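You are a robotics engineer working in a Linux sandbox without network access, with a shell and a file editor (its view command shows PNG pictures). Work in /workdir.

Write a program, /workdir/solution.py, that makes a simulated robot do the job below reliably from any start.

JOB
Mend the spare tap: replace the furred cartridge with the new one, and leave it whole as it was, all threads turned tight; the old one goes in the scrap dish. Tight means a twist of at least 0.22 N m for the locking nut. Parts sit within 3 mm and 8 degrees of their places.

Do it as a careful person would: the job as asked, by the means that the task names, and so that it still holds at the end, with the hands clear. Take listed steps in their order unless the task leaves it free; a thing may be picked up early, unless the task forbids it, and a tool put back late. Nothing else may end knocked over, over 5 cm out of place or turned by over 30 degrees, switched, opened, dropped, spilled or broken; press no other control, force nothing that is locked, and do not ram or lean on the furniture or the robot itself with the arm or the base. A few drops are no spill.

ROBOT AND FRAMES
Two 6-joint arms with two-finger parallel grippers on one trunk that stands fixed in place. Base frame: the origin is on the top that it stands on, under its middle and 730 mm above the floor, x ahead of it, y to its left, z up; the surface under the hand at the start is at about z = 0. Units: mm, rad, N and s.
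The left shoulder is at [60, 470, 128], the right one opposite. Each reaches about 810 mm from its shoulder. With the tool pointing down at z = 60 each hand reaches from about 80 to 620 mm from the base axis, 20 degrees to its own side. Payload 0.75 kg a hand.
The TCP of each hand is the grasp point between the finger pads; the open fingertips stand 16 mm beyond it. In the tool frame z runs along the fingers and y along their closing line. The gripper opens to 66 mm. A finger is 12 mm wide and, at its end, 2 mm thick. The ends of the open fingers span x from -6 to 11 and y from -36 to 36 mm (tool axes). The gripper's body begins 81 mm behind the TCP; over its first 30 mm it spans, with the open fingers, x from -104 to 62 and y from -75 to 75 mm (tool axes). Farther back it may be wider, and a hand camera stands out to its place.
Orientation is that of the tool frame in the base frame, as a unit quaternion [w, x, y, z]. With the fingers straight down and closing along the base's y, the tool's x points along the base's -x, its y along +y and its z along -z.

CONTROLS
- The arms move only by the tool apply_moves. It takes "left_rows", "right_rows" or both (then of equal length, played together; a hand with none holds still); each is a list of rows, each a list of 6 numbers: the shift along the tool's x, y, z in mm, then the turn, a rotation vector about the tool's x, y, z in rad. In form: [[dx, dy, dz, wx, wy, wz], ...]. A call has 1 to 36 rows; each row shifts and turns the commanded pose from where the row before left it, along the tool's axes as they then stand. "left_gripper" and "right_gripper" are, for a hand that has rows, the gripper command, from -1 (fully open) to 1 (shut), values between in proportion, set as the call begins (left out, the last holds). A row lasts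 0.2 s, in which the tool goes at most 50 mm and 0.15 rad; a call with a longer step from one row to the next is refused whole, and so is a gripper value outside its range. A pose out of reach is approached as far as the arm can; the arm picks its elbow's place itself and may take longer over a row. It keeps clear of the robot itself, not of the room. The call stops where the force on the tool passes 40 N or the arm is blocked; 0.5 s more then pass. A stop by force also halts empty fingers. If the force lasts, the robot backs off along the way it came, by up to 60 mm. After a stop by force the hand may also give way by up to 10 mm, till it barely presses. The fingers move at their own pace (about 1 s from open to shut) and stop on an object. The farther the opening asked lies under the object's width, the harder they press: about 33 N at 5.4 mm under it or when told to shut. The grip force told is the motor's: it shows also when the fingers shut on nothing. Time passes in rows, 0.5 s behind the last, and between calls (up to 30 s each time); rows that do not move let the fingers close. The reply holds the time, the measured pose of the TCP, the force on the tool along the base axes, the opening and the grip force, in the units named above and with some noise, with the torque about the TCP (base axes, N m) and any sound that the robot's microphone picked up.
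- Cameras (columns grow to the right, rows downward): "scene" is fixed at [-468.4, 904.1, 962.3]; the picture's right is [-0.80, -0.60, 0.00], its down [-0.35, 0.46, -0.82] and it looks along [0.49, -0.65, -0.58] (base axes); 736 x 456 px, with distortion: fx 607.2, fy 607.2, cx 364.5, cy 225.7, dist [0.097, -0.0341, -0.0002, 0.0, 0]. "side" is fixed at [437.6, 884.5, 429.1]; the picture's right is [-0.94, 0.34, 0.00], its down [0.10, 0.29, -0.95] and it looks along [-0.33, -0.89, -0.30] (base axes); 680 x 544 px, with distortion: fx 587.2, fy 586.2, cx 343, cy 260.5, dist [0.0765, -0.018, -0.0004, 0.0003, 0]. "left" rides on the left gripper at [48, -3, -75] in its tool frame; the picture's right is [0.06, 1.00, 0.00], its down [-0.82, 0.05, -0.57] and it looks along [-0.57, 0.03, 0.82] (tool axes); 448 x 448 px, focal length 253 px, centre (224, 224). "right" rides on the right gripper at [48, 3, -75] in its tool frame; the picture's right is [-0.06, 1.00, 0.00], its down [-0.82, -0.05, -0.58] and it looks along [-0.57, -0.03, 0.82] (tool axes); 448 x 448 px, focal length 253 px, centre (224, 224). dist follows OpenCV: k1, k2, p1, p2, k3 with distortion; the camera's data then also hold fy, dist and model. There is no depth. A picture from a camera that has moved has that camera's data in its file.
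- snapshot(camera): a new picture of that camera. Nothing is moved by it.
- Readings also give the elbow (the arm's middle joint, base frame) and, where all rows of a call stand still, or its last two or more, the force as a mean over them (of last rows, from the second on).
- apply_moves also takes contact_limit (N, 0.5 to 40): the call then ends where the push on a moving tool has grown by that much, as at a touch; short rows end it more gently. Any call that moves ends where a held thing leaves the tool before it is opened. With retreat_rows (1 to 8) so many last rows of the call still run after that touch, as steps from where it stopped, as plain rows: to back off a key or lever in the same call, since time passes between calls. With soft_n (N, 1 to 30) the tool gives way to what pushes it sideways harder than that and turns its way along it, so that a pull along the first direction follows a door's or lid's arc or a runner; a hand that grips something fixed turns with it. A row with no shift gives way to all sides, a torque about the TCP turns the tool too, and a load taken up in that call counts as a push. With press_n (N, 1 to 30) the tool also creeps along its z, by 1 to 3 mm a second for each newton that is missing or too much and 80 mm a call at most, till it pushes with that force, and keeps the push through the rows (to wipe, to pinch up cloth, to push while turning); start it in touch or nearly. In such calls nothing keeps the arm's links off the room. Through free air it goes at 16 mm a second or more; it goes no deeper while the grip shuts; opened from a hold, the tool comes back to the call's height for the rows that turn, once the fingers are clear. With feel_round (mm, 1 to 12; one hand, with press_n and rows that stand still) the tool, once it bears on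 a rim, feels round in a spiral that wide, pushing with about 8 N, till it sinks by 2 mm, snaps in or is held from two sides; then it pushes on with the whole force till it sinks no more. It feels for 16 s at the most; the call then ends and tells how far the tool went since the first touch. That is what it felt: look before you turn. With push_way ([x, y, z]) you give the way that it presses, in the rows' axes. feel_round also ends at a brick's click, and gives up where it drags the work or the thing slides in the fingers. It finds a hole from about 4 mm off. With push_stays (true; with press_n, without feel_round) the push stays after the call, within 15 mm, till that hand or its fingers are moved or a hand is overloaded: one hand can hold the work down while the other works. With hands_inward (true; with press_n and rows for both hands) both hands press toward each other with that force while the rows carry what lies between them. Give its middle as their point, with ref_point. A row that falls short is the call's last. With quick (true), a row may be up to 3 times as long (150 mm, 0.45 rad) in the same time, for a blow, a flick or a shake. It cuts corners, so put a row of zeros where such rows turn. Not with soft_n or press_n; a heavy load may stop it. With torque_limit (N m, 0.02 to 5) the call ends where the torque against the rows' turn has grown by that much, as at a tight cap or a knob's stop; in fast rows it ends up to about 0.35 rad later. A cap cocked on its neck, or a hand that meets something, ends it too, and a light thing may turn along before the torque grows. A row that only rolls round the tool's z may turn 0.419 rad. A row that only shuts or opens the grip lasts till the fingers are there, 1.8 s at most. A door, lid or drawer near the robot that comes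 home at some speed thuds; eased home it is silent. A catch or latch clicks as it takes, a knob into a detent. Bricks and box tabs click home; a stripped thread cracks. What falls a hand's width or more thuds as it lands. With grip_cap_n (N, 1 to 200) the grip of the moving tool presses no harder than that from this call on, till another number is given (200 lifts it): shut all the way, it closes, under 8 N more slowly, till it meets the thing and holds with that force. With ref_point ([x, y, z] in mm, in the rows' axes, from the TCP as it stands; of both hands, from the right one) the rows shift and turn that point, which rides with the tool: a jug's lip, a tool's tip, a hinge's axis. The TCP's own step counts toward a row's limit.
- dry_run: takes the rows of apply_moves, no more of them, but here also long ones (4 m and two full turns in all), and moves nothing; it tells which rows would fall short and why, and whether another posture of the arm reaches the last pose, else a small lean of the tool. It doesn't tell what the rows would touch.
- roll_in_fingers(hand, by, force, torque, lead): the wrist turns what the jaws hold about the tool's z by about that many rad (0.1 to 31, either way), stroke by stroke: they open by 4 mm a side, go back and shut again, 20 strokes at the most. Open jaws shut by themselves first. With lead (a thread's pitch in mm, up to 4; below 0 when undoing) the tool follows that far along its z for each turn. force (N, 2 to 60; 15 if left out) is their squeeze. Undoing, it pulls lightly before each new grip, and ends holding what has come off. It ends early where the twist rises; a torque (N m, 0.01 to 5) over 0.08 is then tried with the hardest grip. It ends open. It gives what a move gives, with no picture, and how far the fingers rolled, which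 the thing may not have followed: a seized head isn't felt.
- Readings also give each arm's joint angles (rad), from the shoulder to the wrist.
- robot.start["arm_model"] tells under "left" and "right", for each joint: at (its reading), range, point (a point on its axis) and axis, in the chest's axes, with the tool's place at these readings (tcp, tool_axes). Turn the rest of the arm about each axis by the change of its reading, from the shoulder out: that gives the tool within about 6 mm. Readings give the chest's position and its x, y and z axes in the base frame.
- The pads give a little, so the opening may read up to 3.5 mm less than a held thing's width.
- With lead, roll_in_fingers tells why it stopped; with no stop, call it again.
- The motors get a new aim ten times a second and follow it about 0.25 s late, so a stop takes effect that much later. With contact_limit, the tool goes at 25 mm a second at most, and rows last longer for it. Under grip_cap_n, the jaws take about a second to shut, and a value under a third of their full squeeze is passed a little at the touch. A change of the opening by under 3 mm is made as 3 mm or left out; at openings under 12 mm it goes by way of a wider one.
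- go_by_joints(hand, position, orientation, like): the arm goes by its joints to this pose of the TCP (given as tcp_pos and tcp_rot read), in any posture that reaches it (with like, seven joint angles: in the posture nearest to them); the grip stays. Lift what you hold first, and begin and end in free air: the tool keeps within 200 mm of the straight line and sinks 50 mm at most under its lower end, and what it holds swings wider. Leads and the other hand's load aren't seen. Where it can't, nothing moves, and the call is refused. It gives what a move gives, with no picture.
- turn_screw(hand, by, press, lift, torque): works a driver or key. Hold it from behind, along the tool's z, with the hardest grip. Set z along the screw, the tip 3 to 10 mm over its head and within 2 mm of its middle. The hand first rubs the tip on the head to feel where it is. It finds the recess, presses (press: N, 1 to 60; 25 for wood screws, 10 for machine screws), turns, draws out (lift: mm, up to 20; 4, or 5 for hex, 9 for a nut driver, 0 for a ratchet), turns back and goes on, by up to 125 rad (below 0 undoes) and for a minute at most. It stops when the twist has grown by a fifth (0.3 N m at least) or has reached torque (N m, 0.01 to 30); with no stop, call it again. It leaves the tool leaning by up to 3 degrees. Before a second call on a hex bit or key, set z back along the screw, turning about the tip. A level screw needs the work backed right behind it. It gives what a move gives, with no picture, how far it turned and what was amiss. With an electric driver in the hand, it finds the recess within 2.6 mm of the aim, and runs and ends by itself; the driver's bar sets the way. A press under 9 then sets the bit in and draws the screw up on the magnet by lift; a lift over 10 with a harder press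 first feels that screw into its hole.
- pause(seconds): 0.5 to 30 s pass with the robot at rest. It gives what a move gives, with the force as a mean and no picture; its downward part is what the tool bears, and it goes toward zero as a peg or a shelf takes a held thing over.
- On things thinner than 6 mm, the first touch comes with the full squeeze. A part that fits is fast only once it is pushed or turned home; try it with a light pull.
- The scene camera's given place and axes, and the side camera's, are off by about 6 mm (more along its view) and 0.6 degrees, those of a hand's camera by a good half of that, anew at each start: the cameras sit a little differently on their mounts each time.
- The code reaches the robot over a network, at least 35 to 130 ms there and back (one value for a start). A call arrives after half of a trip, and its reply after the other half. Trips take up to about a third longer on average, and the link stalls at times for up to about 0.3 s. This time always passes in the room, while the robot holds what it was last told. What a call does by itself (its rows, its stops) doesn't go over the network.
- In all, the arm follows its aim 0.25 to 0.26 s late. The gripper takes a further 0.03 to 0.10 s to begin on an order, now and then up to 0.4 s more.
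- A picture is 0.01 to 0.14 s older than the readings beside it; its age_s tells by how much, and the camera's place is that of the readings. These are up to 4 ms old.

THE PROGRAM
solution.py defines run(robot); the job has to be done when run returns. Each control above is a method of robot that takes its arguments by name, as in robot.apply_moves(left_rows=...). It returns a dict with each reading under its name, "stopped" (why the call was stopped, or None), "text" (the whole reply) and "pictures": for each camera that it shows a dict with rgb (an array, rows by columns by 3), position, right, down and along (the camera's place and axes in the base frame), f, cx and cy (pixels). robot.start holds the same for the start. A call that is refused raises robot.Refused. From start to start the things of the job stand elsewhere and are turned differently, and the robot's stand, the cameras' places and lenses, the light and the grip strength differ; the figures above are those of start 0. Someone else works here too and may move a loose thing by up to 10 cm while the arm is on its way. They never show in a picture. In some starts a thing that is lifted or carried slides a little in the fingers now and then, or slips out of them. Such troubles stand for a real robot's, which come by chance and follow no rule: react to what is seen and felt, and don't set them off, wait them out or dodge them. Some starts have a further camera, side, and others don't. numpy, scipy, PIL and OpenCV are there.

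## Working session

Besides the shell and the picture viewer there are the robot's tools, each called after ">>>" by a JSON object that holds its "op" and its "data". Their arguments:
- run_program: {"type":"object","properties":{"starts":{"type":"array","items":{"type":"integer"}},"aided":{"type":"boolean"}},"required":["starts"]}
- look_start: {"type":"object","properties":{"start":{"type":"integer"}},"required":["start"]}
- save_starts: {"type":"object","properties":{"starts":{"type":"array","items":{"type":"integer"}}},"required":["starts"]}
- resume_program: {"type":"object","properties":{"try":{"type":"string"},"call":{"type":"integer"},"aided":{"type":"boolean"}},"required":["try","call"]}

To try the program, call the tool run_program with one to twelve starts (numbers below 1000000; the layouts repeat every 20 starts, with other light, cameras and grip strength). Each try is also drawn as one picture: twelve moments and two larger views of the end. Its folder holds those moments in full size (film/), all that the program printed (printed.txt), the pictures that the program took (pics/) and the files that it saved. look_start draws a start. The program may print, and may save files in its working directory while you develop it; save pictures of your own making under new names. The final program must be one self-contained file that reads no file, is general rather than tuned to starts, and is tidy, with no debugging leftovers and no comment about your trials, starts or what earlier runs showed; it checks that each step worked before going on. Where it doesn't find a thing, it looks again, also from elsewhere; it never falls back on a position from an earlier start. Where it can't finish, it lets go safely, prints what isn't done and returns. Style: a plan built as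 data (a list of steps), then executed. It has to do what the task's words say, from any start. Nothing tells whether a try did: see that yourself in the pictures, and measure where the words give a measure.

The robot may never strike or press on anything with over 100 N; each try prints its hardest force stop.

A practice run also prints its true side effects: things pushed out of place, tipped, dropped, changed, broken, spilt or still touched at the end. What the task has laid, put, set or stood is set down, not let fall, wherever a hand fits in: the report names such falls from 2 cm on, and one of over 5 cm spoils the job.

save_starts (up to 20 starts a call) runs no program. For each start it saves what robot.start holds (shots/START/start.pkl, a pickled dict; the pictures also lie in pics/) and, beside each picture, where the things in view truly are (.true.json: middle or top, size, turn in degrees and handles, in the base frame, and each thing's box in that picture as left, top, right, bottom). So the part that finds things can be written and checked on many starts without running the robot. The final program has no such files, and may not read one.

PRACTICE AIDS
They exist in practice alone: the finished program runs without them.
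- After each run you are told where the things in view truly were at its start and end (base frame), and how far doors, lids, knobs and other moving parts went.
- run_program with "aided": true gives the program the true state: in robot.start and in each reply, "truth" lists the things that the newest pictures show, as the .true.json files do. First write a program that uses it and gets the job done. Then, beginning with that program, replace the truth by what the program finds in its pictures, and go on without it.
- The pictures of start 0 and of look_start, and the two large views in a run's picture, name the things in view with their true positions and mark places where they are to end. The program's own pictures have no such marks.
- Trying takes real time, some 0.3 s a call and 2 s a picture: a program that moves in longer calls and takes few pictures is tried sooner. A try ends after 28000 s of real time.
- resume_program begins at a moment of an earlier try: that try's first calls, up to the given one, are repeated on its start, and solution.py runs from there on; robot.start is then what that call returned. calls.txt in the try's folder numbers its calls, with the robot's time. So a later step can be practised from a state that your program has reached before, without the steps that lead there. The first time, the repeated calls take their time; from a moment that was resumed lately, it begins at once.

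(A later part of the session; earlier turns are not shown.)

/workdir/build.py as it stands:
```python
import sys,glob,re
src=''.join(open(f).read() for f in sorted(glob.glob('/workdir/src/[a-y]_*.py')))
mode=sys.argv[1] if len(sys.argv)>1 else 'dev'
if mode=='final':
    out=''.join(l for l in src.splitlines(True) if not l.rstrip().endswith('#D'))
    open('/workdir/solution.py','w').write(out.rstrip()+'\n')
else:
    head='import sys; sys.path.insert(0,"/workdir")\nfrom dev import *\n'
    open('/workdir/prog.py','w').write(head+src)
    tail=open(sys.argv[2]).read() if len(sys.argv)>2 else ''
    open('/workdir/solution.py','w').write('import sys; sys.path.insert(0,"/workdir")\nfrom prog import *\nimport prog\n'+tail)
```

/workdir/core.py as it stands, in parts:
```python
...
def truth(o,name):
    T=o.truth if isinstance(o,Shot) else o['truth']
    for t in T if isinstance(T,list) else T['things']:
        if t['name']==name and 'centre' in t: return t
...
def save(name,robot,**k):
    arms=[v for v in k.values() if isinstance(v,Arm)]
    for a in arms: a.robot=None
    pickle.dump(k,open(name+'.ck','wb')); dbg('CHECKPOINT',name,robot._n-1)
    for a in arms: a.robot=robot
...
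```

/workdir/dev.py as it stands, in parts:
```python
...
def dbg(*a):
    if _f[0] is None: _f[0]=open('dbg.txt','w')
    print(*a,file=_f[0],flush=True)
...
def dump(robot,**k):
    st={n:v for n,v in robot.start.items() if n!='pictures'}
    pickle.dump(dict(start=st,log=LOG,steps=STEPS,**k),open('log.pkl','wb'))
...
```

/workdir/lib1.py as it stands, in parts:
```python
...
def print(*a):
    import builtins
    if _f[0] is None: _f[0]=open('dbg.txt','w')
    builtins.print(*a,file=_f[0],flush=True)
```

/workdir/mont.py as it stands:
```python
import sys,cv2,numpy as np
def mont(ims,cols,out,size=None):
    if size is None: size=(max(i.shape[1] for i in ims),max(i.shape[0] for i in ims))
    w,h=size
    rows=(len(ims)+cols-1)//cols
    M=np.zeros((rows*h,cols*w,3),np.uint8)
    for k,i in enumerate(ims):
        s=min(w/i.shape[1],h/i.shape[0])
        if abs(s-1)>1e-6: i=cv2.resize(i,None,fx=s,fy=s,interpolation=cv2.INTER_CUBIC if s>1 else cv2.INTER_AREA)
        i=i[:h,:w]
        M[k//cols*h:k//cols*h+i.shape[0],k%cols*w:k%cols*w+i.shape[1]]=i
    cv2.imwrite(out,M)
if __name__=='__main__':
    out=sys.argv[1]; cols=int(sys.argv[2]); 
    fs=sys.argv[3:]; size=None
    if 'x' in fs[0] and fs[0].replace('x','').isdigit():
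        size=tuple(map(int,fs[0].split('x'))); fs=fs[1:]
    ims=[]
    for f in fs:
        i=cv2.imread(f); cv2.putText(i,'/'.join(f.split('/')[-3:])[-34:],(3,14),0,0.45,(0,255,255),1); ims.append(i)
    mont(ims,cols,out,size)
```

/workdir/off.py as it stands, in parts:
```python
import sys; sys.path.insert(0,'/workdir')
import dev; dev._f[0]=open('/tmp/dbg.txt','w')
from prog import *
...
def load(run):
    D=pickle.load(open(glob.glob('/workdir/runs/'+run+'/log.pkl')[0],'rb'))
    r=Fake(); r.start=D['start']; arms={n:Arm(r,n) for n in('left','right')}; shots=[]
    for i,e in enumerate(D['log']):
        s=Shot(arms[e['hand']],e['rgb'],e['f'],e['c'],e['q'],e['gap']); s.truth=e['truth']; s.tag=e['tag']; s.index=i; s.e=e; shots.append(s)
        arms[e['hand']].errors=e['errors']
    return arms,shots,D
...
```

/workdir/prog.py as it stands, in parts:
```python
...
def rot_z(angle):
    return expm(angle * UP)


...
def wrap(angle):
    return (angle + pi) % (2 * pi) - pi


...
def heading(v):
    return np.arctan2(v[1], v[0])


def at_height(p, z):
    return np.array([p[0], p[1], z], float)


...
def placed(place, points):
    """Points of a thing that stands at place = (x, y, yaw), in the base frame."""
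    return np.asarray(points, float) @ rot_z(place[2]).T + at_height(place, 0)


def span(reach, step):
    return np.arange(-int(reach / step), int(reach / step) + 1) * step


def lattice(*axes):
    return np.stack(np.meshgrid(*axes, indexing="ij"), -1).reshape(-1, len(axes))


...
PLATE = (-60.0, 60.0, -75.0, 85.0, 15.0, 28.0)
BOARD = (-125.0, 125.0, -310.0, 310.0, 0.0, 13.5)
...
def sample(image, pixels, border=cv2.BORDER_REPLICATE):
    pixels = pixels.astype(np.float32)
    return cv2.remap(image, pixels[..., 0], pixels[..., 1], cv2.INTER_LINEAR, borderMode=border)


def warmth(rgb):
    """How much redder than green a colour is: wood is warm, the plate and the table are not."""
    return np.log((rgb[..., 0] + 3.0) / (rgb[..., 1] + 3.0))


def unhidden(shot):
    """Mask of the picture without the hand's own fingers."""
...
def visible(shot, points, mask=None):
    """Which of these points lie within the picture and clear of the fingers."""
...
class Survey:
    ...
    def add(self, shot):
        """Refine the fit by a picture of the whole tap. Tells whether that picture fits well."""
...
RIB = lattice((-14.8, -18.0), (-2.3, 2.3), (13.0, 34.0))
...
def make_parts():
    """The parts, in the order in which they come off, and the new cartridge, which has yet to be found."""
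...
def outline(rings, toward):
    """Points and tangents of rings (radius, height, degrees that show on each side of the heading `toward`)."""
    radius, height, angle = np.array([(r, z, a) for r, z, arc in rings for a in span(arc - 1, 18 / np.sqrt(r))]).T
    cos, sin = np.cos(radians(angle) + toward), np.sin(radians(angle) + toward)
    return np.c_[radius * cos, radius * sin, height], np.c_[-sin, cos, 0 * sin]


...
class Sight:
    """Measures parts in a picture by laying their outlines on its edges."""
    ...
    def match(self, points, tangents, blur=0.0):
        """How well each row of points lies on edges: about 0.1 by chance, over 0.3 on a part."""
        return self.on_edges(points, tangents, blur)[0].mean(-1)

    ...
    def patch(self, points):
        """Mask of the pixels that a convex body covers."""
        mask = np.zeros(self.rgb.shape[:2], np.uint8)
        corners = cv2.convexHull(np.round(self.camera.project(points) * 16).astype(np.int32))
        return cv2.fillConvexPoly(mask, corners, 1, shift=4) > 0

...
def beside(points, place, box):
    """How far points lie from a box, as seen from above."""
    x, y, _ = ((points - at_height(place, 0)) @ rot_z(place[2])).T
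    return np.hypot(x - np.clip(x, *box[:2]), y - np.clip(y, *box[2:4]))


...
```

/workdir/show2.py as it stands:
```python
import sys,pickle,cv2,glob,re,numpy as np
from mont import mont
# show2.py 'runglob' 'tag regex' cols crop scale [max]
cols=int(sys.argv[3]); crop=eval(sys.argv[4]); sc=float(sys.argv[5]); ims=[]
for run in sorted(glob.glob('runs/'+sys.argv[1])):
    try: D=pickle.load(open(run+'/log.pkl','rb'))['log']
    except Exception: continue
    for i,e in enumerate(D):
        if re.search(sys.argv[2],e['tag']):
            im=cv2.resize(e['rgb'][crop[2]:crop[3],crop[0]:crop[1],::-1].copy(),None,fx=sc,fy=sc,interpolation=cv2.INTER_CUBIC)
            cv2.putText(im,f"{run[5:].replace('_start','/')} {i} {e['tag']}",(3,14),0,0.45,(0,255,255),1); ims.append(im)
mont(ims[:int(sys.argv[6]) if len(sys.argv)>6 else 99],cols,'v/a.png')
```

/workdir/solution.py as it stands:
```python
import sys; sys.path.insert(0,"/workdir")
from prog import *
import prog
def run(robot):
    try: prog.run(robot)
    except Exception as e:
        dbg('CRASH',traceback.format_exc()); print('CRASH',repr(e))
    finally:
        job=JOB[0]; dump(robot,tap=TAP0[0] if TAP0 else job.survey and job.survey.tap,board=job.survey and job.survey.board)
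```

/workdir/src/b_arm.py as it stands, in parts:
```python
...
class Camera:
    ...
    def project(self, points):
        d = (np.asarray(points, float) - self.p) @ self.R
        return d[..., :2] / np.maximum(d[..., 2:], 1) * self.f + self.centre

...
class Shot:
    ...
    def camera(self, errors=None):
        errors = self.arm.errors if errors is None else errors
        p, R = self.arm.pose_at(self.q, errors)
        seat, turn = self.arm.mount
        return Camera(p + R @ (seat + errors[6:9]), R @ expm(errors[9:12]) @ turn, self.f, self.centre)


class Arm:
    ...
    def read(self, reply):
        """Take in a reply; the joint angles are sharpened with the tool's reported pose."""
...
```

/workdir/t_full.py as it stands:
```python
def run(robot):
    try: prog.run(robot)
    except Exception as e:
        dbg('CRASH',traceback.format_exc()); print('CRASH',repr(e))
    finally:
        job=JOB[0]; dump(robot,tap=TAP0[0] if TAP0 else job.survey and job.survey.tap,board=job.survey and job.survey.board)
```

View /workdir/v/a.png

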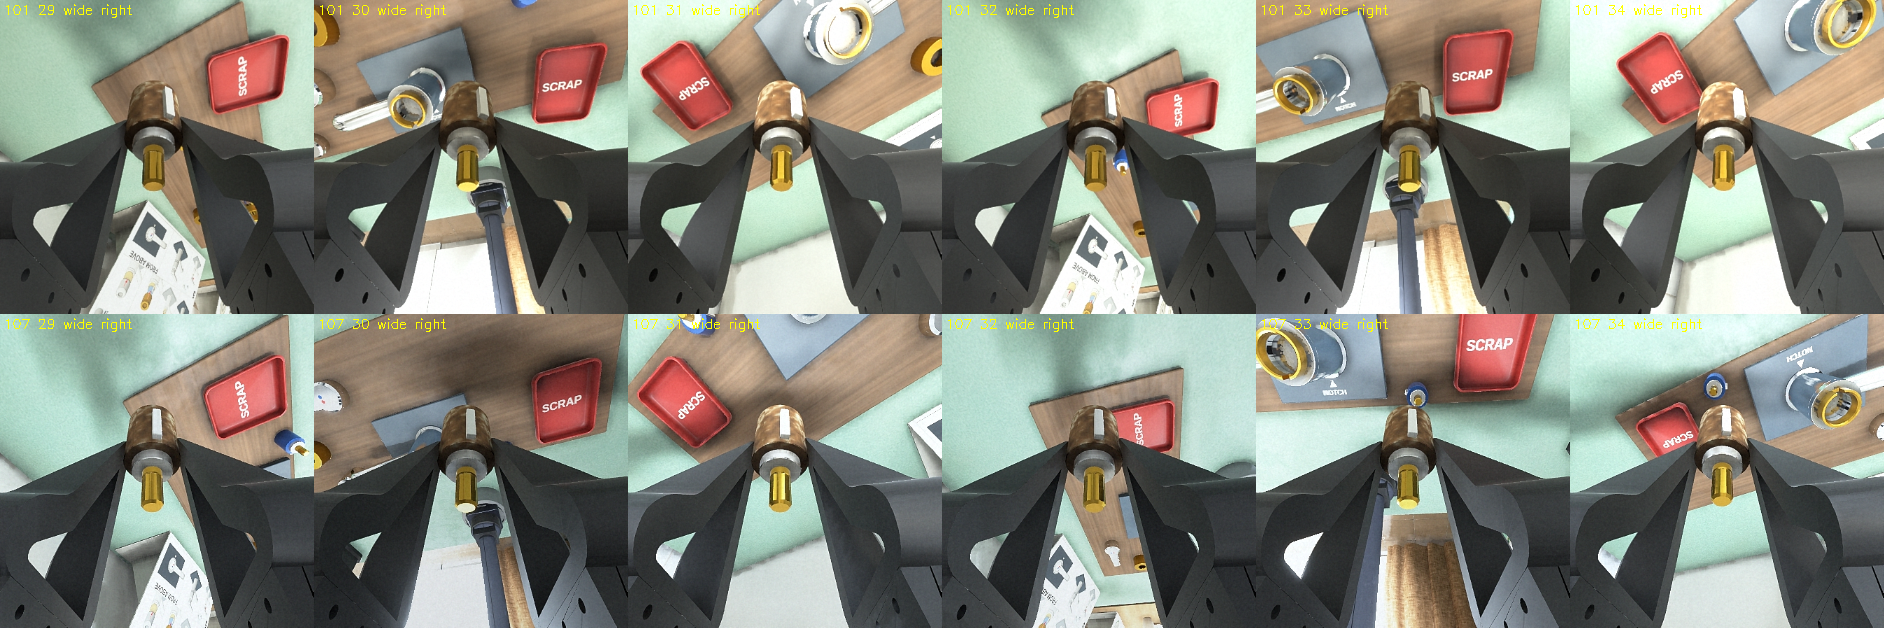

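```bash
cd /workdir && python3 build.py dev t_full.py >/dev/null; cat > an38.py <<'E'
from off import *
import sys
for run in sorted(glob.glob('runs/03[0-8]_start*')):
    try: arms,shots,D=load(run[5:])
    except Exception as e: continue
    txt=open(run+'/dbg.txt').read().split('===== find the scrap dish')
    if len(txt)<2: continue
    import re
    m=re.findall(r'rectangle \(np.float32\(([\d.]+)\), array\(\[([^\]]*)\]',txt[1].split('=====')[0])
    if not m: continue
    dish=np.array([float(x) for x in m[-1][1].split(',')])
    rows=[]
    for s in shots:
        if s.tag in('wide','survey'):
            s.arm.errors=s.e['errors']
            pts=placed(dish,lattice(span(38,4),span(48,4),[25]))
            v=visible(s,pts)
            if v.mean()<0.8: continue
            w=warmth(sample(s.rgb.astype(np.float32),s.camera().project(pts)[None]))[0][v]
            sp=placed(D['board'],lattice(span(120,10),span(300,10),[15])); vv=visible(s,sp)
            ww=warmth(sample(s.rgb.astype(np.float32),s.camera().project(sp)[None]))[0][vv]
            ww=ww[(ww>0.1)&(ww<0.55)]
            rows.append((np.percentile(w,25),np.median(w),np.median(ww) if len(ww) else np.nan))
    if rows:
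        r=np.array(rows); print(run[5:],len(r),'dish p25 min %.2f med min %.2f max %.2f'%(r[:,0].min(),r[:,1].min(),r[:,1].max()),'wood %.2f..%.2f'%(np.nanmin(r[:,2]),np.nanmax(r[:,2])))
E
python3 an38.py 2>&1 | tail -90
```

```text
030_start44 13 dish p25 min 0.33 med min 0.82 max 1.12 wood 0.29..0.31
030_start46 12 dish p25 min 0.51 med min 0.71 max 1.03 wood 0.22..0.24
030_start48 7 dish p25 min 0.33 med min 0.90 max 1.15 wood 0.31..0.34
030_start51 16 dish p25 min 0.25 med min 0.43 max 1.00 wood 0.21..0.24
030_start53 14 dish p25 min 0.26 med min 0.69 max 1.01 wood 0.20..0.24
030_start55 12 dish p25 min 0.76 med min 0.83 max 1.11 wood 0.26..0.28
030_start57 17 dish p25 min 0.38 med min 0.67 max 1.02 wood 0.21..0.24
030_start59 22 dish p25 min -0.12 med min 0.43 max 0.95 wood 0.17..0.21
031_start76 8 dish p25 min 0.67 med min 0.75 max 0.97 wood 0.15..0.17
031_start77 13 dish p25 min 0.58 med min 0.69 max 1.06 wood 0.24..0.26
031_start78 6 dish p25 min 0.70 med min 0.80 max 1.05 wood 0.25..0.28
031_start79 8 dish p25 min 0.42 med min 0.61 max 1.01 wood 0.21..0.25
031_start80 6 dish p25 min 0.64 med min 0.87 max 1.15 wood 0.25..0.27
031_start81 3 dish p25 min 0.74 med min 0.87 max 1.08 wood 0.27..0.28
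031_start82 7 dish p25 min 0.71 med min 0.80 max 1.04 wood 0.23..0.27
031_start83 6 dish p25 min 0.26 med min 0.57 max 1.03 wood 0.22..0.24
031_start84 8 dish p25 min 0.27 med min 0.73 max 1.04 wood 0.21..0.25
031_start85 5 dish p25 min 0.70 med min 0.79 max 1.11 wood 0.26..0.30
031_start86 6 dish p25 min 0.52 med min 0.79 max 1.02 wood 0.21..0.25
031_start87 6 dish p25 min 0.59 med min 0.70 max 0.92 wood 0.13..0.18
033_start40 7 dish p25 min 0.86 med min 0.98 max 1.09 wood 0.25..0.30
033_start41 3 dish p25 min 0.51 med min 0.77 max 0.97 wood 0.22..0.23
033_start45 7 dish p25 min 0.70 med min 0.82 max 1.08 wood 0.24..0.28
033_start59 7 dish p25 min 0.60 med min 0.88 max 0.95 wood 0.18..0.21
034_start42 8 dish p25 min 0.52 med min 0.86 max 1.05 wood 0.25..0.28
034_start43 3 dish p25 min 0.37 med min 0.83 max 0.98 wood 0.21..0.21
034_start47 6 dish p25 min 0.70 med min 0.76 max 1.06 wood 0.26..0.28
035_start41 4 dish p25 min 0.52 med min 0.72 max 0.97 wood 0.22..0.23
035_start55 9 dish p25 min 0.84 med min 0.90 max 1.09 wood 0.26..0.28
036_start40 32 dish p25 min 0.72 med min 0.82 max 1.09 wood 0.25..0.30
036_start45 5 dish p25 min 0.70 med min 0.81 max 1.06 wood 0.24..0.27
037_start45 9 dish p25 min 0.69 med min 0.82 max 1.08 wood 0.23..0.28
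037_start47 15 dish p25 min 0.66 med min 0.76 max 1.06 wood 0.25..0.28
037_start59 5 dish p25 min 0.61 med min 0.93 max 0.96 wood 0.17..0.21
038_start100 9 dish p25 min 0.43 med min 0.68 max 1.00 wood 0.18..0.22
038_start101 18 dish p25 min 0.35 med min 0.58 max 0.93 wood 0.18..0.20
038_start102 10 dish p25 min 0.47 med min 0.66 max 1.02 wood 0.16..0.24
038_start103 6 dish p25 min 0.30 med min 0.67 max 1.02 wood 0.27..0.27
038_start104 10 dish p25 min 0.21 med min 0.64 max 1.01 wood 0.18..0.22
038_start105 6 dish p25 min 0.67 med min 0.82 max 1.07 wood 0.27..0.30
038_start106 8 dish p25 min 0.59 med min 0.73 max 1.01 wood 0.17..0.23
038_start107 36 dish p25 min 0.02 med min 0.21 max 0.93 wood 0.14..0.18
038_start108 8 dish p25 min 0.21 med min 0.56 max 0.96 wood 0.14..0.20
038_start88 9 dish p25 min 0.37 med min 0.86 max 1.10 wood 0.26..0.34
038_start90 5 dish p25 min 0.62 med min 0.78 max 1.05 wood 0.22..0.24
038_start92 9 dish p25 min 0.42 med min 0.60 max 1.03 wood 0.23..0.28
```

```bash
cd /workdir && cat > an39.py <<'E'
from off import *
import sys,re
seen=set()
for run in sorted(glob.glob('runs/0[23][0-9]_start*'))[::-1]:
    st=int(run.split('start')[1])
    if st in seen: continue
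    try: arms,shots,D=load(run[5:])
    except Exception as e: continue
    if D.get('board') is None or D.get('tap') is None: continue
    seen.add(st)
    rows={'left':[],'right':[]}
    for s in shots:
        if s.tag in('survey',):
            def med(pts,f=lambda w:w):
                v=visible(s,pts)
                if v.sum()<10: return np.nan
                return np.median(warmth(sample(s.rgb.astype(np.float32),s.camera().project(pts)[None]))[0][v])
            pl=placed(D['tap'],lattice(span(55,5),span(70,5),[28])); pl=pl[norm((pl-at_height(D['tap'],0))[:,:2],axis=1)>45]
            sp=placed(D['board'],lattice(span(120,10),span(300,10),[15])); sp=sp[beside(sp,D['tap'],PLATE)>10]
            tb=placed(D['board'],lattice(span(160,5),span(345,5),[0])); tb=tb[(beside(tb,D['board'],BOARD)>12)]
            rows[s.arm.name].append((med(pl),med(sp),med(tb)))
    print(st,' | '.join('plate %.2f wood %.2f table %.2f'%tuple(np.nanmedian(r,0)) for r in rows.values() if r))
E
python3 an39.py 2>&1 | grep -v Warn | sort -k5 -n | awk 'NR<=14 || NR%6==0'
```

```text
75 plate -0.12 wood 0.13 table -0.23 | plate 0.05 wood 0.30 table -0.05
87 plate -0.13 wood 0.13 table -0.22 | plate -0.10 wood 0.16 table -0.19
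108 plate -0.12 wood 0.14 table -0.21 | plate -0.07 wood 0.19 table -0.14
76 plate -0.12 wood 0.15 table -0.19 | plate -0.11 wood 0.16 table -0.19
106 plate -0.09 wood 0.17 table -0.18 | plate -0.04 wood 0.22 table -0.12
107 plate -0.09 wood 0.17 table -0.18 | plate -0.11 wood 0.15 table -0.19
100 plate -0.08 wood 0.18 table -0.15 | plate -0.05 wood 0.21 table -0.14
31 plate -0.08 wood 0.18 table -0.17 | plate -0.07 wood 0.19 table -0.16
59 plate -0.06 wood 0.18 table -0.18 | plate -0.05 wood 0.21 table -0.13
41 plate -0.05 wood 0.19 table -0.16 | plate -0.03 wood 0.22 table -0.12
63 plate -0.01 wood 0.19 table -0.16 | plate -0.07 wood 0.17 table -0.18
71 plate -0.06 wood 0.19 table -0.16 | plate -0.03 wood 0.22 table -0.12
72 plate -0.10 wood 0.19 table -0.15 | plate -0.06 wood 0.20 table -0.15
27 plate -0.04 wood 0.20 table -0.15 | plate -0.04 wood 0.22 table -0.14
51 plate -0.05 wood 0.21 table -0.14 | plate -0.03 wood 0.24 table -0.10
57 plate -0.04 wood 0.22 table -0.13 | plate -0.02 wood 0.24 table -0.11
90 plate -0.02 wood 0.23 table -0.12 | plate -0.03 wood 0.24 table -0.11
58 plate -0.01 wood 0.25 table -0.09 | plate 0.03 wood 0.30 table -0.05
42 plate -0.01 wood 0.26 table -0.09 | plate 0.01 wood 0.28 table -0.06
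50 plate 0.01 wood 0.27 table -0.08 | plate 0.00 wood 0.26 table -0.08
22 plate 0.01 wood 0.28 table -0.07 | plate -0.03 wood 0.23 table -0.11
105 plate 0.03 wood 0.30 table -0.06 | plate 0.01 wood 0.28 table -0.07
```

```bash
cd /workdir && cat > an40.py <<'E'
from off import *
import sys,re
seen=set(); out=[]
for run in sorted(glob.glob('runs/0[23][0-9]_start*'))[::-1]:
    st=int(run.split('start')[1])
    if st in seen: continue
    try: arms,shots,D=load(run[5:])
    except Exception as e: continue
    if D.get('board') is None or D.get('tap') is None: continue
    seen.add(st)
    for s in shots:
        if s.tag in('survey',):
            img=s.rgb.astype(np.float32)
            def med(pts):
                v=visible(s,pts)
                if v.sum()<10: return [np.nan]*2
                c=sample(img,s.camera().project(pts)[None])[0][v]
                return np.median(warmth(c)),np.median(warmth(c[...,::-1]))
            pl=placed(D['tap'],lattice(span(55,5),span(70,5),[28])); pl=pl[norm((pl-at_height(D['tap'],0))[:,:2],axis=1)>45]
            sp=placed(D['board'],lattice(span(120,10),span(300,10),[15])); sp=sp[beside(sp,D['tap'],PLATE)>10]
            f=np.vstack([img[-60:,:50].reshape(-1,3),img[-60:,-50:].reshape(-1,3)]).mean(0)
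            m=cv2.erode(1-unhidden(s),np.ones((25,25)))>0
            f2=np.median(img[m],0)
            out.append((st,s.arm.name=='left',*med(pl),*med(sp),warmth(f),warmth(f[::-1]),f[1],warmth(f2),warmth(f2[::-1]),f2[1]))
np.save('/tmp/wb.npy',np.array(out,float))
E
python3 an40.py 2>&1 | grep -v Warn; python3 - <<'E'
import numpy as np
o=np.load('/tmp/wb.npy'); o=o[~np.isnan(o).any(1)]
np.set_printoptions(precision=3,suppress=True)
print(len(o)); 
for k,n in enumerate('plateR plateB woodR woodB fR fB fG f2R f2B f2G'.split()): print(n,np.percentile(o[:,k+2],[0,5,50,95,100]))
for a,b,n in ((4,6,'woodR-fR'),(5,7,'woodB-fB'),(4,9,'woodR-f2R'),(5,10,'woodB-f2B')):
    d=o[:,a]-o[:,b]; print(n,np.percentile(d,[0,1,5,50,95,99,100]),np.polyfit(o[:,b],o[:,a],1))
# per camera medians
keys=sorted({(r[0],r[1]) for r in o}); m=np.array([np.median(o[(o[:,0]==k[0])&(o[:,1]==k[1])],0) for k in keys])
for a,b,n in ((4,6,'woodR-fR'),(5,7,'woodB-fB'),(4,9,'woodR-f2R')):
    d=m[:,a]-m[:,b]; print('cam',n,np.percentile(d,[0,1,5,50,95,99,100]),np.polyfit(m[:,b],m[:,a],1))
E
```

```text
868
plateR [-0.145 -0.101 -0.016  0.038  0.073]
plateB [-0.115 -0.073 -0.012  0.078  0.121]
woodR [0.052 0.156 0.24  0.306 0.359]
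woodB [-0.354 -0.322 -0.253 -0.16  -0.123]
fR [-0.108 -0.059  0.037  0.111  0.209]
fB [-0.24  -0.158 -0.075  0.03   0.083]
fG [ 18.618  35.71   60.073  95.591 120.836]
f2R [-0.145 -0.069  0.027  0.107  0.166]
f2B [-0.245 -0.169 -0.08   0.022  0.085]
f2G [ 23.    34.    48.    73.65 103.  ]
woodR-fR [0.035 0.093 0.144 0.207 0.239 0.265 0.343] [0.709 0.212]
woodB-fB [-0.268 -0.242 -0.218 -0.182 -0.118 -0.075 -0.031] [ 0.698 -0.198]
woodR-f2R [0.067 0.156 0.174 0.212 0.245 0.26  0.293] [0.786 0.216]
woodB-f2B [-0.249 -0.233 -0.215 -0.173 -0.116 -0.087  0.01 ] [ 0.702 -0.194]
cam woodR-fR [0.163 0.176 0.189 0.204 0.228 0.238 0.241] [0.965 0.208]
cam woodB-fB [-0.217 -0.21  -0.207 -0.183 -0.142 -0.119 -0.102] [ 0.847 -0.189]
cam woodR-f2R [0.169 0.176 0.188 0.211 0.234 0.243 0.265] [0.844 0.215]
```

```bash
cd /workdir && grep -hE "^(rib|in hand|TROUBLE|ROUTE new|===== fit)" runs/038_start88/dbg.txt runs/032_start88/dbg.txt 2>/dev/null| cut -c1-160; echo; for r in runs/03[0-8]*; do [ -f $r/dbg.txt ] && awk -v r=${r:5} '/^===== fit/{f=1} /^===== screw/{f=0} f&&/^in hand/{h=1;next} f&&h&&/^rib/{printf "%s:%s,%s/%s ", r,$2,$3,$4; h=0}' $r/dbg.txt; done; python3 show2.py '03[8]_start*' 'held new' 7 '(150,300,70,270)' 1.8
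```

```text
rib -48 113.0 154
rib 15 164.0 252
rib 70 1.0 16
in hand [ 0.4  1.1 -0. ] [-0.   0.  -0.1]
in hand [-1.2  0.3  0.5] [ 0.   0.8 -0. ]
in hand [0.6 0.3 1.7] [ 0.   0.5 -0. ]
in hand [-0.6 -0.4  0.8] [-0. -1.  0.]
===== fit the new cartridge 153
rib -64 30.0 72
rib -64 30.0 72
rib 57 51.0 104
rib 57 51.0 104
rib -56 50.0 125
rib -56 50.0 125
rib -49 122.0 164
rib -49 122.0 164
ROUTE new cartridge board -> tap right [30. 15.] [128.   40.9 111. ] -1.1600812581637205
rib -48 102.0 160
rib -67 7.0 23
in hand [-0.  -0.4 -1.9] [ 0.2 -0.4  0. ]
rib -67 7.0 23
TROUBLE the rib of the new cartridge is not to be seen [('bring', 1299), ('mount', 1691)] 177
===== fit the new cartridge 193
rib -68 26.0 45
rib 14 213.0 301
rib 75 12.0 26
rib -75 10.0 24
rib -75 10.0 24
rib 61 45.0 81
rib 61 45.0 81
rib -55 112.0 131
rib -55 112.0 131
rib -68 21.0 46
rib -68 21.0 46
rib 75 3.0 22
rib 75 3.0 22
rib 11 212.0 289
rib 11 212.0 289
ROUTE new cartridge board -> tap left [30. 15.] [127.3  40.8 111. ] -1.1353113008287774
rib -37 239.0 279
rib -36 475.0 635
in hand [0.1 0.1 0.8] [ 0.7 -1.3 -0.9]
rib -36 475.0 635
rib -36 191.0 263
TROUBLE stopped in row 5 (left hand): the held thing left the tool; the commanded pose is now the measured one [('bring', 1297), ('pick', 1567), ('rise', 1369),
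rib -24 153.0 227
in hand [-0.3 -0.2  1. ] [-0.7  0.1  0. ]
in hand [-0.5  0.3  1.2] [0.  0.5 0. ]
in hand [-0.3  0.2  0.6] [ 0.   0.  -1.1]

030_start44:-26,534.0/637 030_start46:24,251.0/277 030_start46:-3,237.0/419 030_start51:26,299.0/475 030_start53:28,444.0/729 030_start57:-26,503.0/714 031_start76:-27,561.0/776 031_start77:-32,501.0/662 031_start78:-26,408.0/728 031_start79:-29,468.0/762 031_start80:-27,510.0/768 031_start81:-23,555.0/782 031_start82:-39,175.0/266 031_start83:-25,435.0/748 031_start84:-27,585.0/817 031_start85:-25,505.0/744 031_start86:-12,453.0/645 031_start87:-16,538.0/765 038_start100:-31,402.0/577 038_start101:-25,417.0/662 038_start102:-35,349.0/522 038_start103:-29,462.0/664 038_start104:-26,446.0/788 038_start105:-30,551.0/713 038_start106:-13,488.0/728 038_start107:-19,432.0/740 038_start108:-39,305.0/464 038_start88:-67,7.0/23 038_start88:-36,475.0/635 038_start90:42,339.0/414 038_start92:-30,422.0/644 
```

View /workdir/v/a.png

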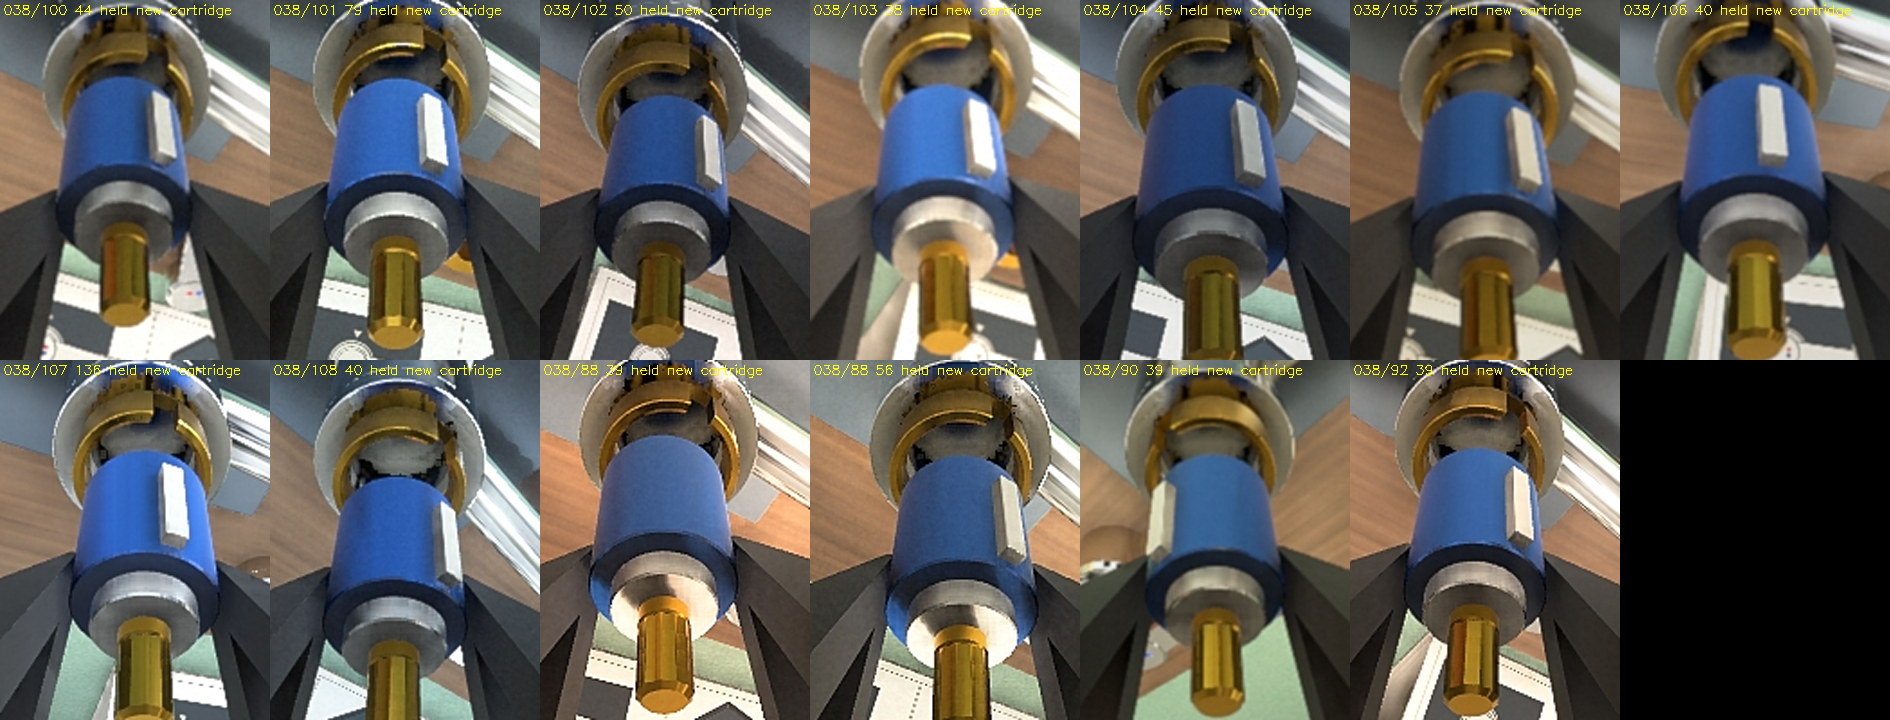

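```bash
cd /workdir && python3 - <<'E'
from off import *
arms,shots,D=load('038_start88'); ims=[]
for s in shots:
    if s.tag in('inspect new cartridge','above new cartridge'):
        s.arm.errors=s.e['errors']
        t=s.truth
        tr=[x for x in t if 'new' in x['name']] if isinstance(t,list) else None
        if not ims: print(type(t), t if not tr else tr)
        im=cv2.resize(s.rgb[60:300,124:324,::-1].copy(),None,fx=1.3,fy=1.3,interpolation=cv2.INTER_CUBIC); cv2.putText(im,f"{s.index} {s.tag[:7]}",(3,14),0,0.45,(0,255,255),1); ims.append(im)
mont(ims,7,'v/a.png')
E
```

```text
<class 'dict'> {'new cartridge': {'name': 'new cartridge', 'centre': [178.0, -86.0, 46.0], 'size': [30.0, 33.0, 62.0], 'yaw': 124.0, 'tilt': 0, 'foot_top_z': [15.0, 77.0]}, 'dome cover': {'name': 'dome cover', 'centre': [145.0, 45.0, 140.0], 'size': [51.0, 51.0, 42.0], 'yaw': -90.0, 'tilt': 0, 'foot_top_z': [119.0, 161.0]}, 'tap lever': {'name': 'tap lever', 'centre': [145.0, 79.0, 173.0], 'size': [109.0, 42.0, 24.0], 'yaw': -90.0, 'tilt': 0, 'foot_top_z': [161.0, 185.0]}, 'scrap dish': {'name': 'scrap dish', 'centre': [145.0, -175.0, 26.0], 'size': [90.0, 110.0, 22.0], 'yaw': -90.0, 'tilt': 0, 'foot_top_z': [15.0, 37.0]}, 'tap body': {'name': 'tap body', 'centre': [145.0, 71.0, 73.0], 'size': [202.0, 120.0, 116.0], 'yaw': -90.0, 'tilt': 0, 'foot_top_z': [15.0, 131.0]}, 'tap board': {'name': 'tap board', 'centre': [195.0, 55.0, 8.0], 'size': [620.0, 250.0, 15.0], 'yaw': -90.0, 'tilt': 0, 'foot_top_z': [0.0, 15.0]}, 'spare tap leaflet': {'name': 'spare tap leaflet', 'centre': [478.0, 219.0, 133.0], 'size': [420.0, 193.0, 265.0], 'yaw': -90.0, 'tilt': 0, 'foot_top_z': [0.0, 265.0]}}
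```

View /workdir/v/a.png

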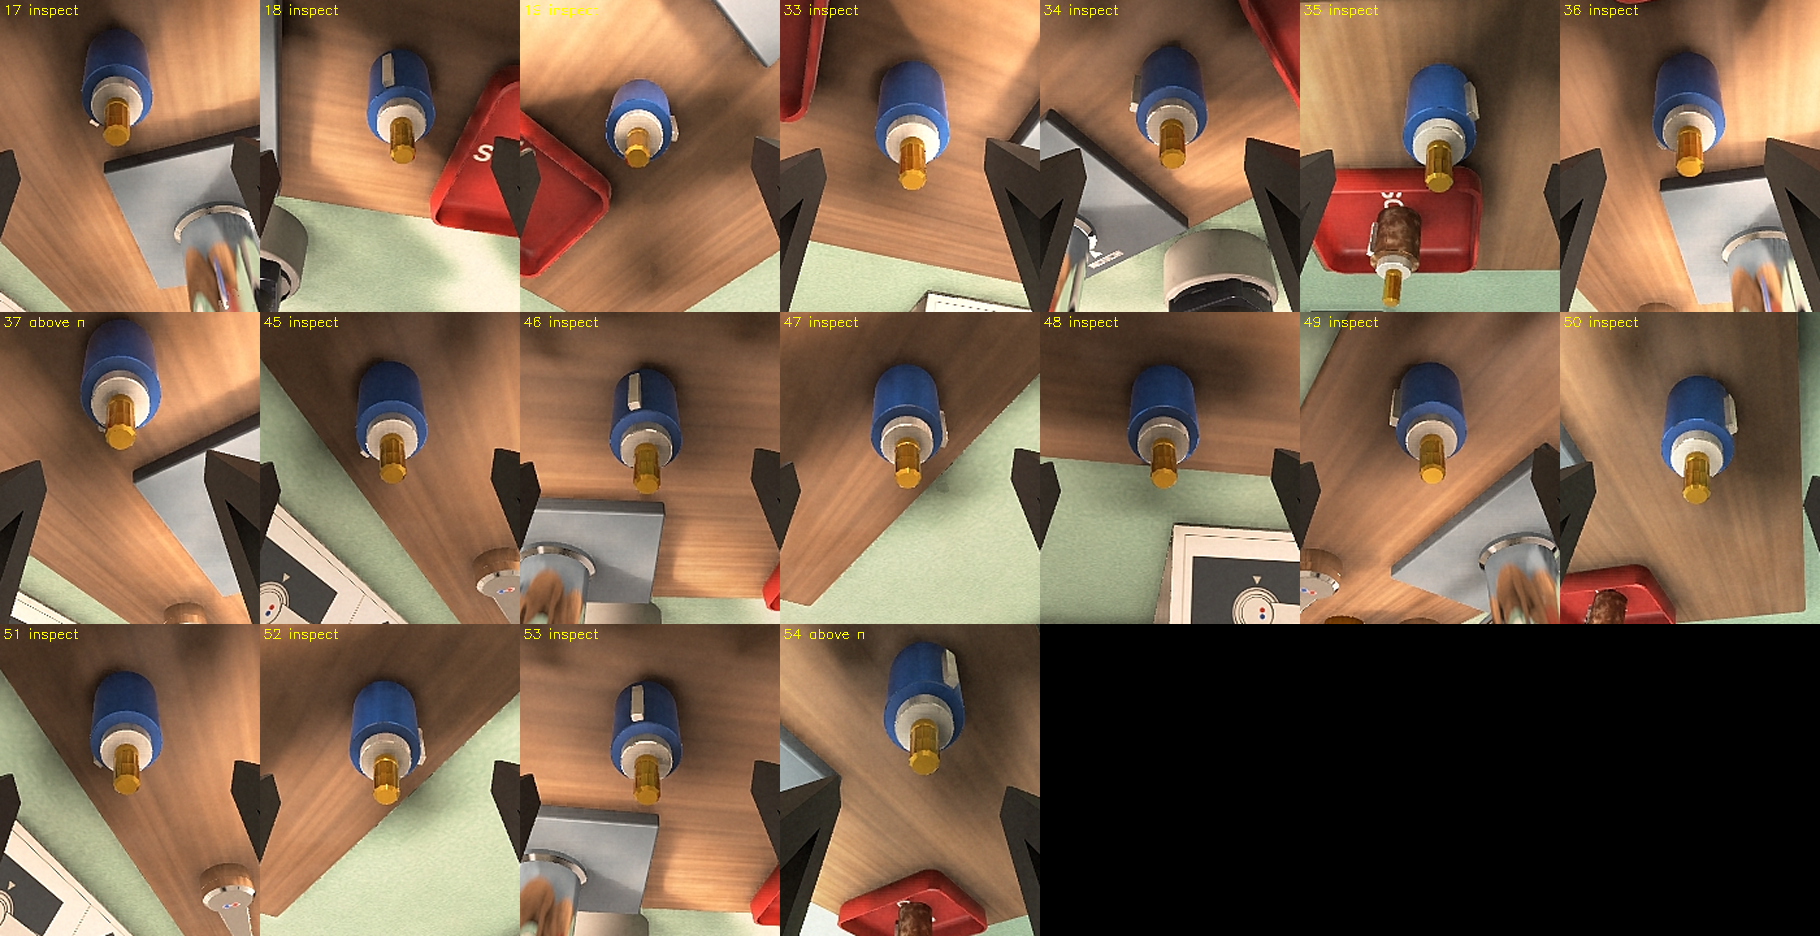

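```bash
cd /workdir && cat dev.py | head -80; cat ed.py; grep -n "def log_shot" -A14 dev.py | head -5
```

```text
import pickle, traceback, numpy as np, cv2
np.set_printoptions(precision=1,suppress=True,linewidth=250)
_f=[None]; LOG=[]; LAST={}; JOB=[]; _tag=['']; T0=[]
NAMES={'lever':"tap lever",'dome':"dome cover",'nut':"locking nut",'old cartridge':"furred cartridge",'new cartridge':"new cartridge"}
def TAG(t): _tag[0]=t
def dbg(*a):
    if _f[0] is None: _f[0]=open('dbg.txt','w')
    print(*a,file=_f[0],flush=True)
def things(T):
    if T is None: return {}
    return {t['name']:t for t in (T if isinstance(T,list) else T['things']) if 'centre' in t}
def log_shot(sh,reply):
    sh.truth=things(reply.get('truth')); LAST.update(sh.truth); sh.index=len(LOG); sh.tag=_tag[0]
    a=sh.arm
    if not T0 and 'dome cover' in sh.truth: T0.append(np.array(sh.truth['dome cover']['centre'])*[1,1,0])
    LOG.append(dict(tag=sh.tag,hand=a.name,rgb=sh.rgb,q=sh.q,f=sh.f,c=sh.centre,gap=sh.gap,truth=sh.truth,errors=a.errors.copy(),time=a.time,held=getattr(a.held,'name',None),call=a.robot._n-1))
TAP0=[]
def rz(a): return np.array([[np.cos(a),-np.sin(a),0],[np.sin(a),np.cos(a),0],[0,0,1]])
def log_pose(sight,part,score,pose):
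    sh=sight.shot; t=sh.truth.get(NAMES[part.name]); msg=''
    if t is not None and T0 and JOB and pose is not None:
        if not TAP0: TAP0.append(JOB[0].survey.tap.copy())
        tap=TAP0[0]; R=rz(np.radians(t['yaw']+90)); c=np.array(t['centre'],float); c[2]=t['foot_top_z'][0]
        if part.name=='lever': c-=R[:,1]*33.5
        if 'cart' in part.name: c+=R[:,0]*.8
        c=rz(tap[2])@(c-T0[0])+[tap[0],tap[1],0]; R=rz(tap[2])@R; M=pose[1]@R.T
        msg=f"err {pose[0]-c} yaw {np.degrees(np.arctan2(M[1,0],M[0,0])):.1f} tilt {np.degrees(np.arccos(min(1,pose[1][2,2]))):.1f}/{t['tilt']}"
    dbg('POSE',sh.index,sh.tag,'|',part.name,'%.2f'%score,None if pose is None else pose[0],msg)
def log_trouble(job,e):
    dbg('TROUBLE',e,[(f.name,f.lineno) for f in traceback.extract_tb(e.__traceback__)][1:],job.arms[0].robot._n-1)
def dump(robot,**k):
    st={n:v for n,v in robot.start.items() if n!='pictures'}
    pickle.dump(dict(start=st,log=LOG,steps=STEPS,**k),open('log.pkl','wb'))
STEPS=[]
def log_step(a,postures,aims,way,learn):
    STEPS.append(dict(hand=a.name,t=a.time,q0=postures[0],goal=postures[-1],aim=aims[-1],way=way.copy(),q=a.q.copy(),lag=a.lag.copy(),learn=learn,n=len(aims),held=getattr(a.held,'name',None),bias=a.bias.copy(),prev=postures[-2]))
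def sub(f,a,b,n=1):
    s=open(f).read(); assert s.count(a)==n,(f,a,s.count(a)); open(f,'w').write(s.replace(a,b))
def cut(f,a,b,new=''):
    s=open(f).read(); i=s.index(a); j=s.index(b,i); open(f,'w').write(s[:i]+new+s[j:])
A,B,C,D_,E_,F,G,H=['/workdir/src/'+n+'.py' for n in('a_base','b_arm','c_survey','d_parts','e_sight','f_bench','g_job','h_plan')]
12:def log_shot(sh,reply):
13-    sh.truth=things(reply.get('truth')); LAST.update(sh.truth); sh.index=len(LOG); sh.tag=_tag[0]
14-    a=sh.arm
15-    if not T0 and 'dome cover' in sh.truth: T0.append(np.array(sh.truth['dome cover']['centre'])*[1,1,0])
16-    LOG.append(dict(tag=sh.tag,hand=a.name,rgb=sh.rgb,q=sh.q,f=sh.f,c=sh.centre,gap=sh.gap,truth=sh.truth,errors=a.errors.copy(),time=a.time,held=getattr(a.held,'name',None),call=a.robot._n-1))
```

```bash
cd /workdir && cat > an41.py <<'E'
# collect rib cases: (rgb, camera, foot, true turn), with colour casts
from off import *
import re
cases=[]
new=make_parts()['new cartridge']
for run in sorted(glob.glob('runs/0[23][0-9]_start*'))[::-1]:
    try: arms,shots,D=load(run[5:])
    except Exception as e: continue
    txt=open(run+'/dbg.txt').read()
    casts={'left':[],'right':[]}
    feet={int(m[0]):np.array([float(x) for x in m[1].split()]) for m in re.findall(r'POSE (\d+) [^|]*\| new cartridge [\d.]+ \[([^\]]*)\]',txt)}
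    for s in shots:
        f=np.hstack([s.rgb[-60:,:50],s.rgb[-60:,-50:]]).mean((0,1)); casts[s.arm.name].append(f/f[1])
        t=s.truth.get('new cartridge')
        if t is None or s.index not in feet or t['tilt']>2 or not re.match('inspect|above|held',s.tag): continue
        s.arm.errors=s.e['errors']
        R=rot_z(radians(t['yaw']+90)+D['tap'][2])
        cases.append(dict(run=run[5:],i=s.index,tag=s.tag,rgb=s.rgb,cam=vars(s.camera()),mask=unhidden(s),foot=feet[s.index],R=R,cast=np.median(casts[s.arm.name],0)))
    if len(cases)>600: break
print(len(cases)); pickle.dump(cases,open('/tmp/ribs.pkl','wb'))
E
python3 an41.py
cat > an42.py <<'E'
from off import *
cases=pickle.load(open('/tmp/ribs.pkl','rb'))
def measure(self,foot,R,mode):
    def cylinder(radius, low, high):
        return self.patch(foot + outline([(radius, low, 180), (radius, high, 180)], 0)[0] @ R.T)
    wall = cylinder(14.5, 1, 37) & ~cylinder(12, 37, 43) & (self.mask > 0)
    blue = warmth(self.rgb[..., ::-1]) - warmth(self.rgb)
    light = np.log(self.rgb[..., :2].sum(-1) + 6)
    ref=max(np.median(blue[wall]), 0.5)
    pale, bright = 2 - 4 * blue / ref, 5 * (light - np.median(light[wall])) - 2
    if mode:
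        pts=np.argwhere(wall&(pale<0))[:,::-1]
        if len(pts): wall&=cv2.fillConvexPoly(np.zeros(wall.shape,np.uint8),cv2.convexHull(pts.astype(np.int32)),1)>0
    white = (np.clip(pale, -1, 1) + np.clip(bright, -1, 1)) / 2
    turns = heading((foot - self.camera.p) @ R) + radians(span(75, 1))
    ribs = [self.patch(foot + RIB @ (R @ rot_z(turn)).T) & wall for turn in turns]
    scores = gaussian_filter1d([white[rib].sum() for rib in ribs], 2.0, mode="nearest")
    best = scores.argmax()
    ok=scores[best] > max(0.25 * ribs[best].sum(), 30) and abs(best - 75) < 53
    return ok,np.degrees(wrap(turns[best])),best-75,scores[best],ribs[best].sum(),np.degrees(wrap(-turns[75]))
for mode in (0,1,2):
    rows=[]
    for c in cases:
        s=Sight.__new__(Sight); s.camera=Camera(**c['cam']); s.mask=c['mask']; s.rgb=c['rgb'].astype(np.float32)
        if mode==2: s.rgb=np.clip(s.rgb/(c['cast']/[1.04,1,.93]),0,255).astype(np.float32)
        rows.append(measure(s,c['foot'],c['R'],mode))
    r=np.array(rows,float); ok=r[:,0]>0; bad=ok&(abs(r[:,1])>15); miss=~ok&(abs(r[:,5])<45)
    print('mode',mode,'n',len(r),'ok',ok.sum(),'bad',bad.sum(),'miss',miss.sum(),'err sd',r[ok&~bad,1].std().round(2))
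    for k in np.flatnonzero(bad|miss)[:14]: print('  ',cases[k]['run'],cases[k]['i'],cases[k]['tag'][:5],r[k])
E
python3 an42.py
```

```text
604
mode 0 n 604 ok 292 bad 6 miss 8 err sd 0.98
   038_start88 17 inspe [  1.  170.2 -48.  113.3 150.  141.8]
   038_start88 36 inspe [  1.  179.  -49.  123.5 168.  132. ]
   038_start88 37 above [  1.  157.  -48.   96.7 158.  155. ]
   030_start46 37 inspe [  0.  -41.7  -2.    0.   10.   39.7]
   030_start46 46 inspe [  0.   20.1  -9.    0.   11.  -29.1]
   030_start46 47 inspe [ 0.  48.2 60.   1.8 27.  11.8]
   030_start46 50 inspe [  0.   23.5 -13.    0.   11.  -36.5]
   030_start46 53 above [  1.   38.4  19.   98.  163.  -19.4]
   030_start46 54 inspe [  0.   44.5   8.    0.    4.  -36.5]
   030_start46 58 inspe [  0.  -81.9 -73.   16.4  36.    8.9]
   029_start42 58 held  [  0.   22.6 -21.    0.1   2.  -43.6]
   024_start63 18 inspe [ 0.  68.7 75.  -3.4 16.   6.3]
   024_start63 19 inspe [   1.    90.1  -22.   254.1  321.  -112.1]
   024_start53 19 inspe [   1.    88.3  -34.   223.4  283.  -122.3]
mode 1 n 604 ok 273 bad 2 miss 19 err sd 0.82
   038_start104 19 inspe [ 0.   0.2 43.  26.8 44.  42.8]
   031_start84 19 inspe [ 0.   1.8 43.  22.7 47.  41.2]
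   031_start82 39 above [  0.   -2.2 -41.   -1.2   4.  -38.8]
   030_start57 19 inspe [ 0.   1.3 45.  28.5 50.  43.7]
   030_start46 37 inspe [  0.  -65.7 -26.    0.    0.   39.7]
   030_start46 46 inspe [  0.   -8.9 -38.    0.    0.  -29.1]
   030_start46 47 inspe [  0.  -26.8 -15.    0.    0.   11.8]
   030_start46 50 inspe [  0.    5.5 -31.    0.    0.  -36.5]
   030_start46 53 above [  0.   37.4  18.    8.2  13.  -19.4]
   030_start46 54 inspe [  0.  -38.5 -75.    0.    0.  -36.5]
   030_start46 58 inspe [  0.  -81.9 -73.   16.4  36.    8.9]
   030_start46 60 above [  0.   47.3  36.    5.4  10.  -11.3]
   030_start44 19 inspe [ 0.  -0.7 43.   0.9  7.  43.7]
   030_start44 48 inspe [ 0.  -0.3 30.  27.7 30.  30.3]
mode 2 n 604 ok 275 bad 2 miss 17 err sd 0.84
   038_start104 19 inspe [ 0.   0.2 43.  22.5 36.  42.8]
   031_start84 19 inspe [ 0.   1.8 43.  20.1 40.  41.2]
   031_start82 39 above [  0.   -5.2 -44.   -1.7   0.  -38.8]
   030_start57 19 inspe [ 0.   1.3 45.  28.7 50.  43.7]
   030_start46 37 inspe [  0.  -79.7 -40.    0.    0.   39.7]
   030_start46 46 inspe [  0.  -45.9 -75.    0.    0.  -29.1]
   030_start46 47 inspe [  0.  -37.8 -26.    0.    0.   11.8]
   030_start46 50 inspe [  0.  -38.5 -75.    0.    0.  -36.5]
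   030_start46 53 above [  0.   38.4  19.   11.9  23.  -19.4]
   030_start46 54 inspe [  0.  -38.5 -75.    0.    0.  -36.5]
   030_start46 58 inspe [  0.  -81.9 -73.   15.7  36.    8.9]
   030_start46 60 above [  0.   47.3  36.    5.2  10.  -11.3]
   030_start44 19 inspe [ 0.  -0.7 43.   0.2  7.  43.7]
   029_start42 58 held  [  0.   32.6 -11.    0.    0.  -43.6]
```

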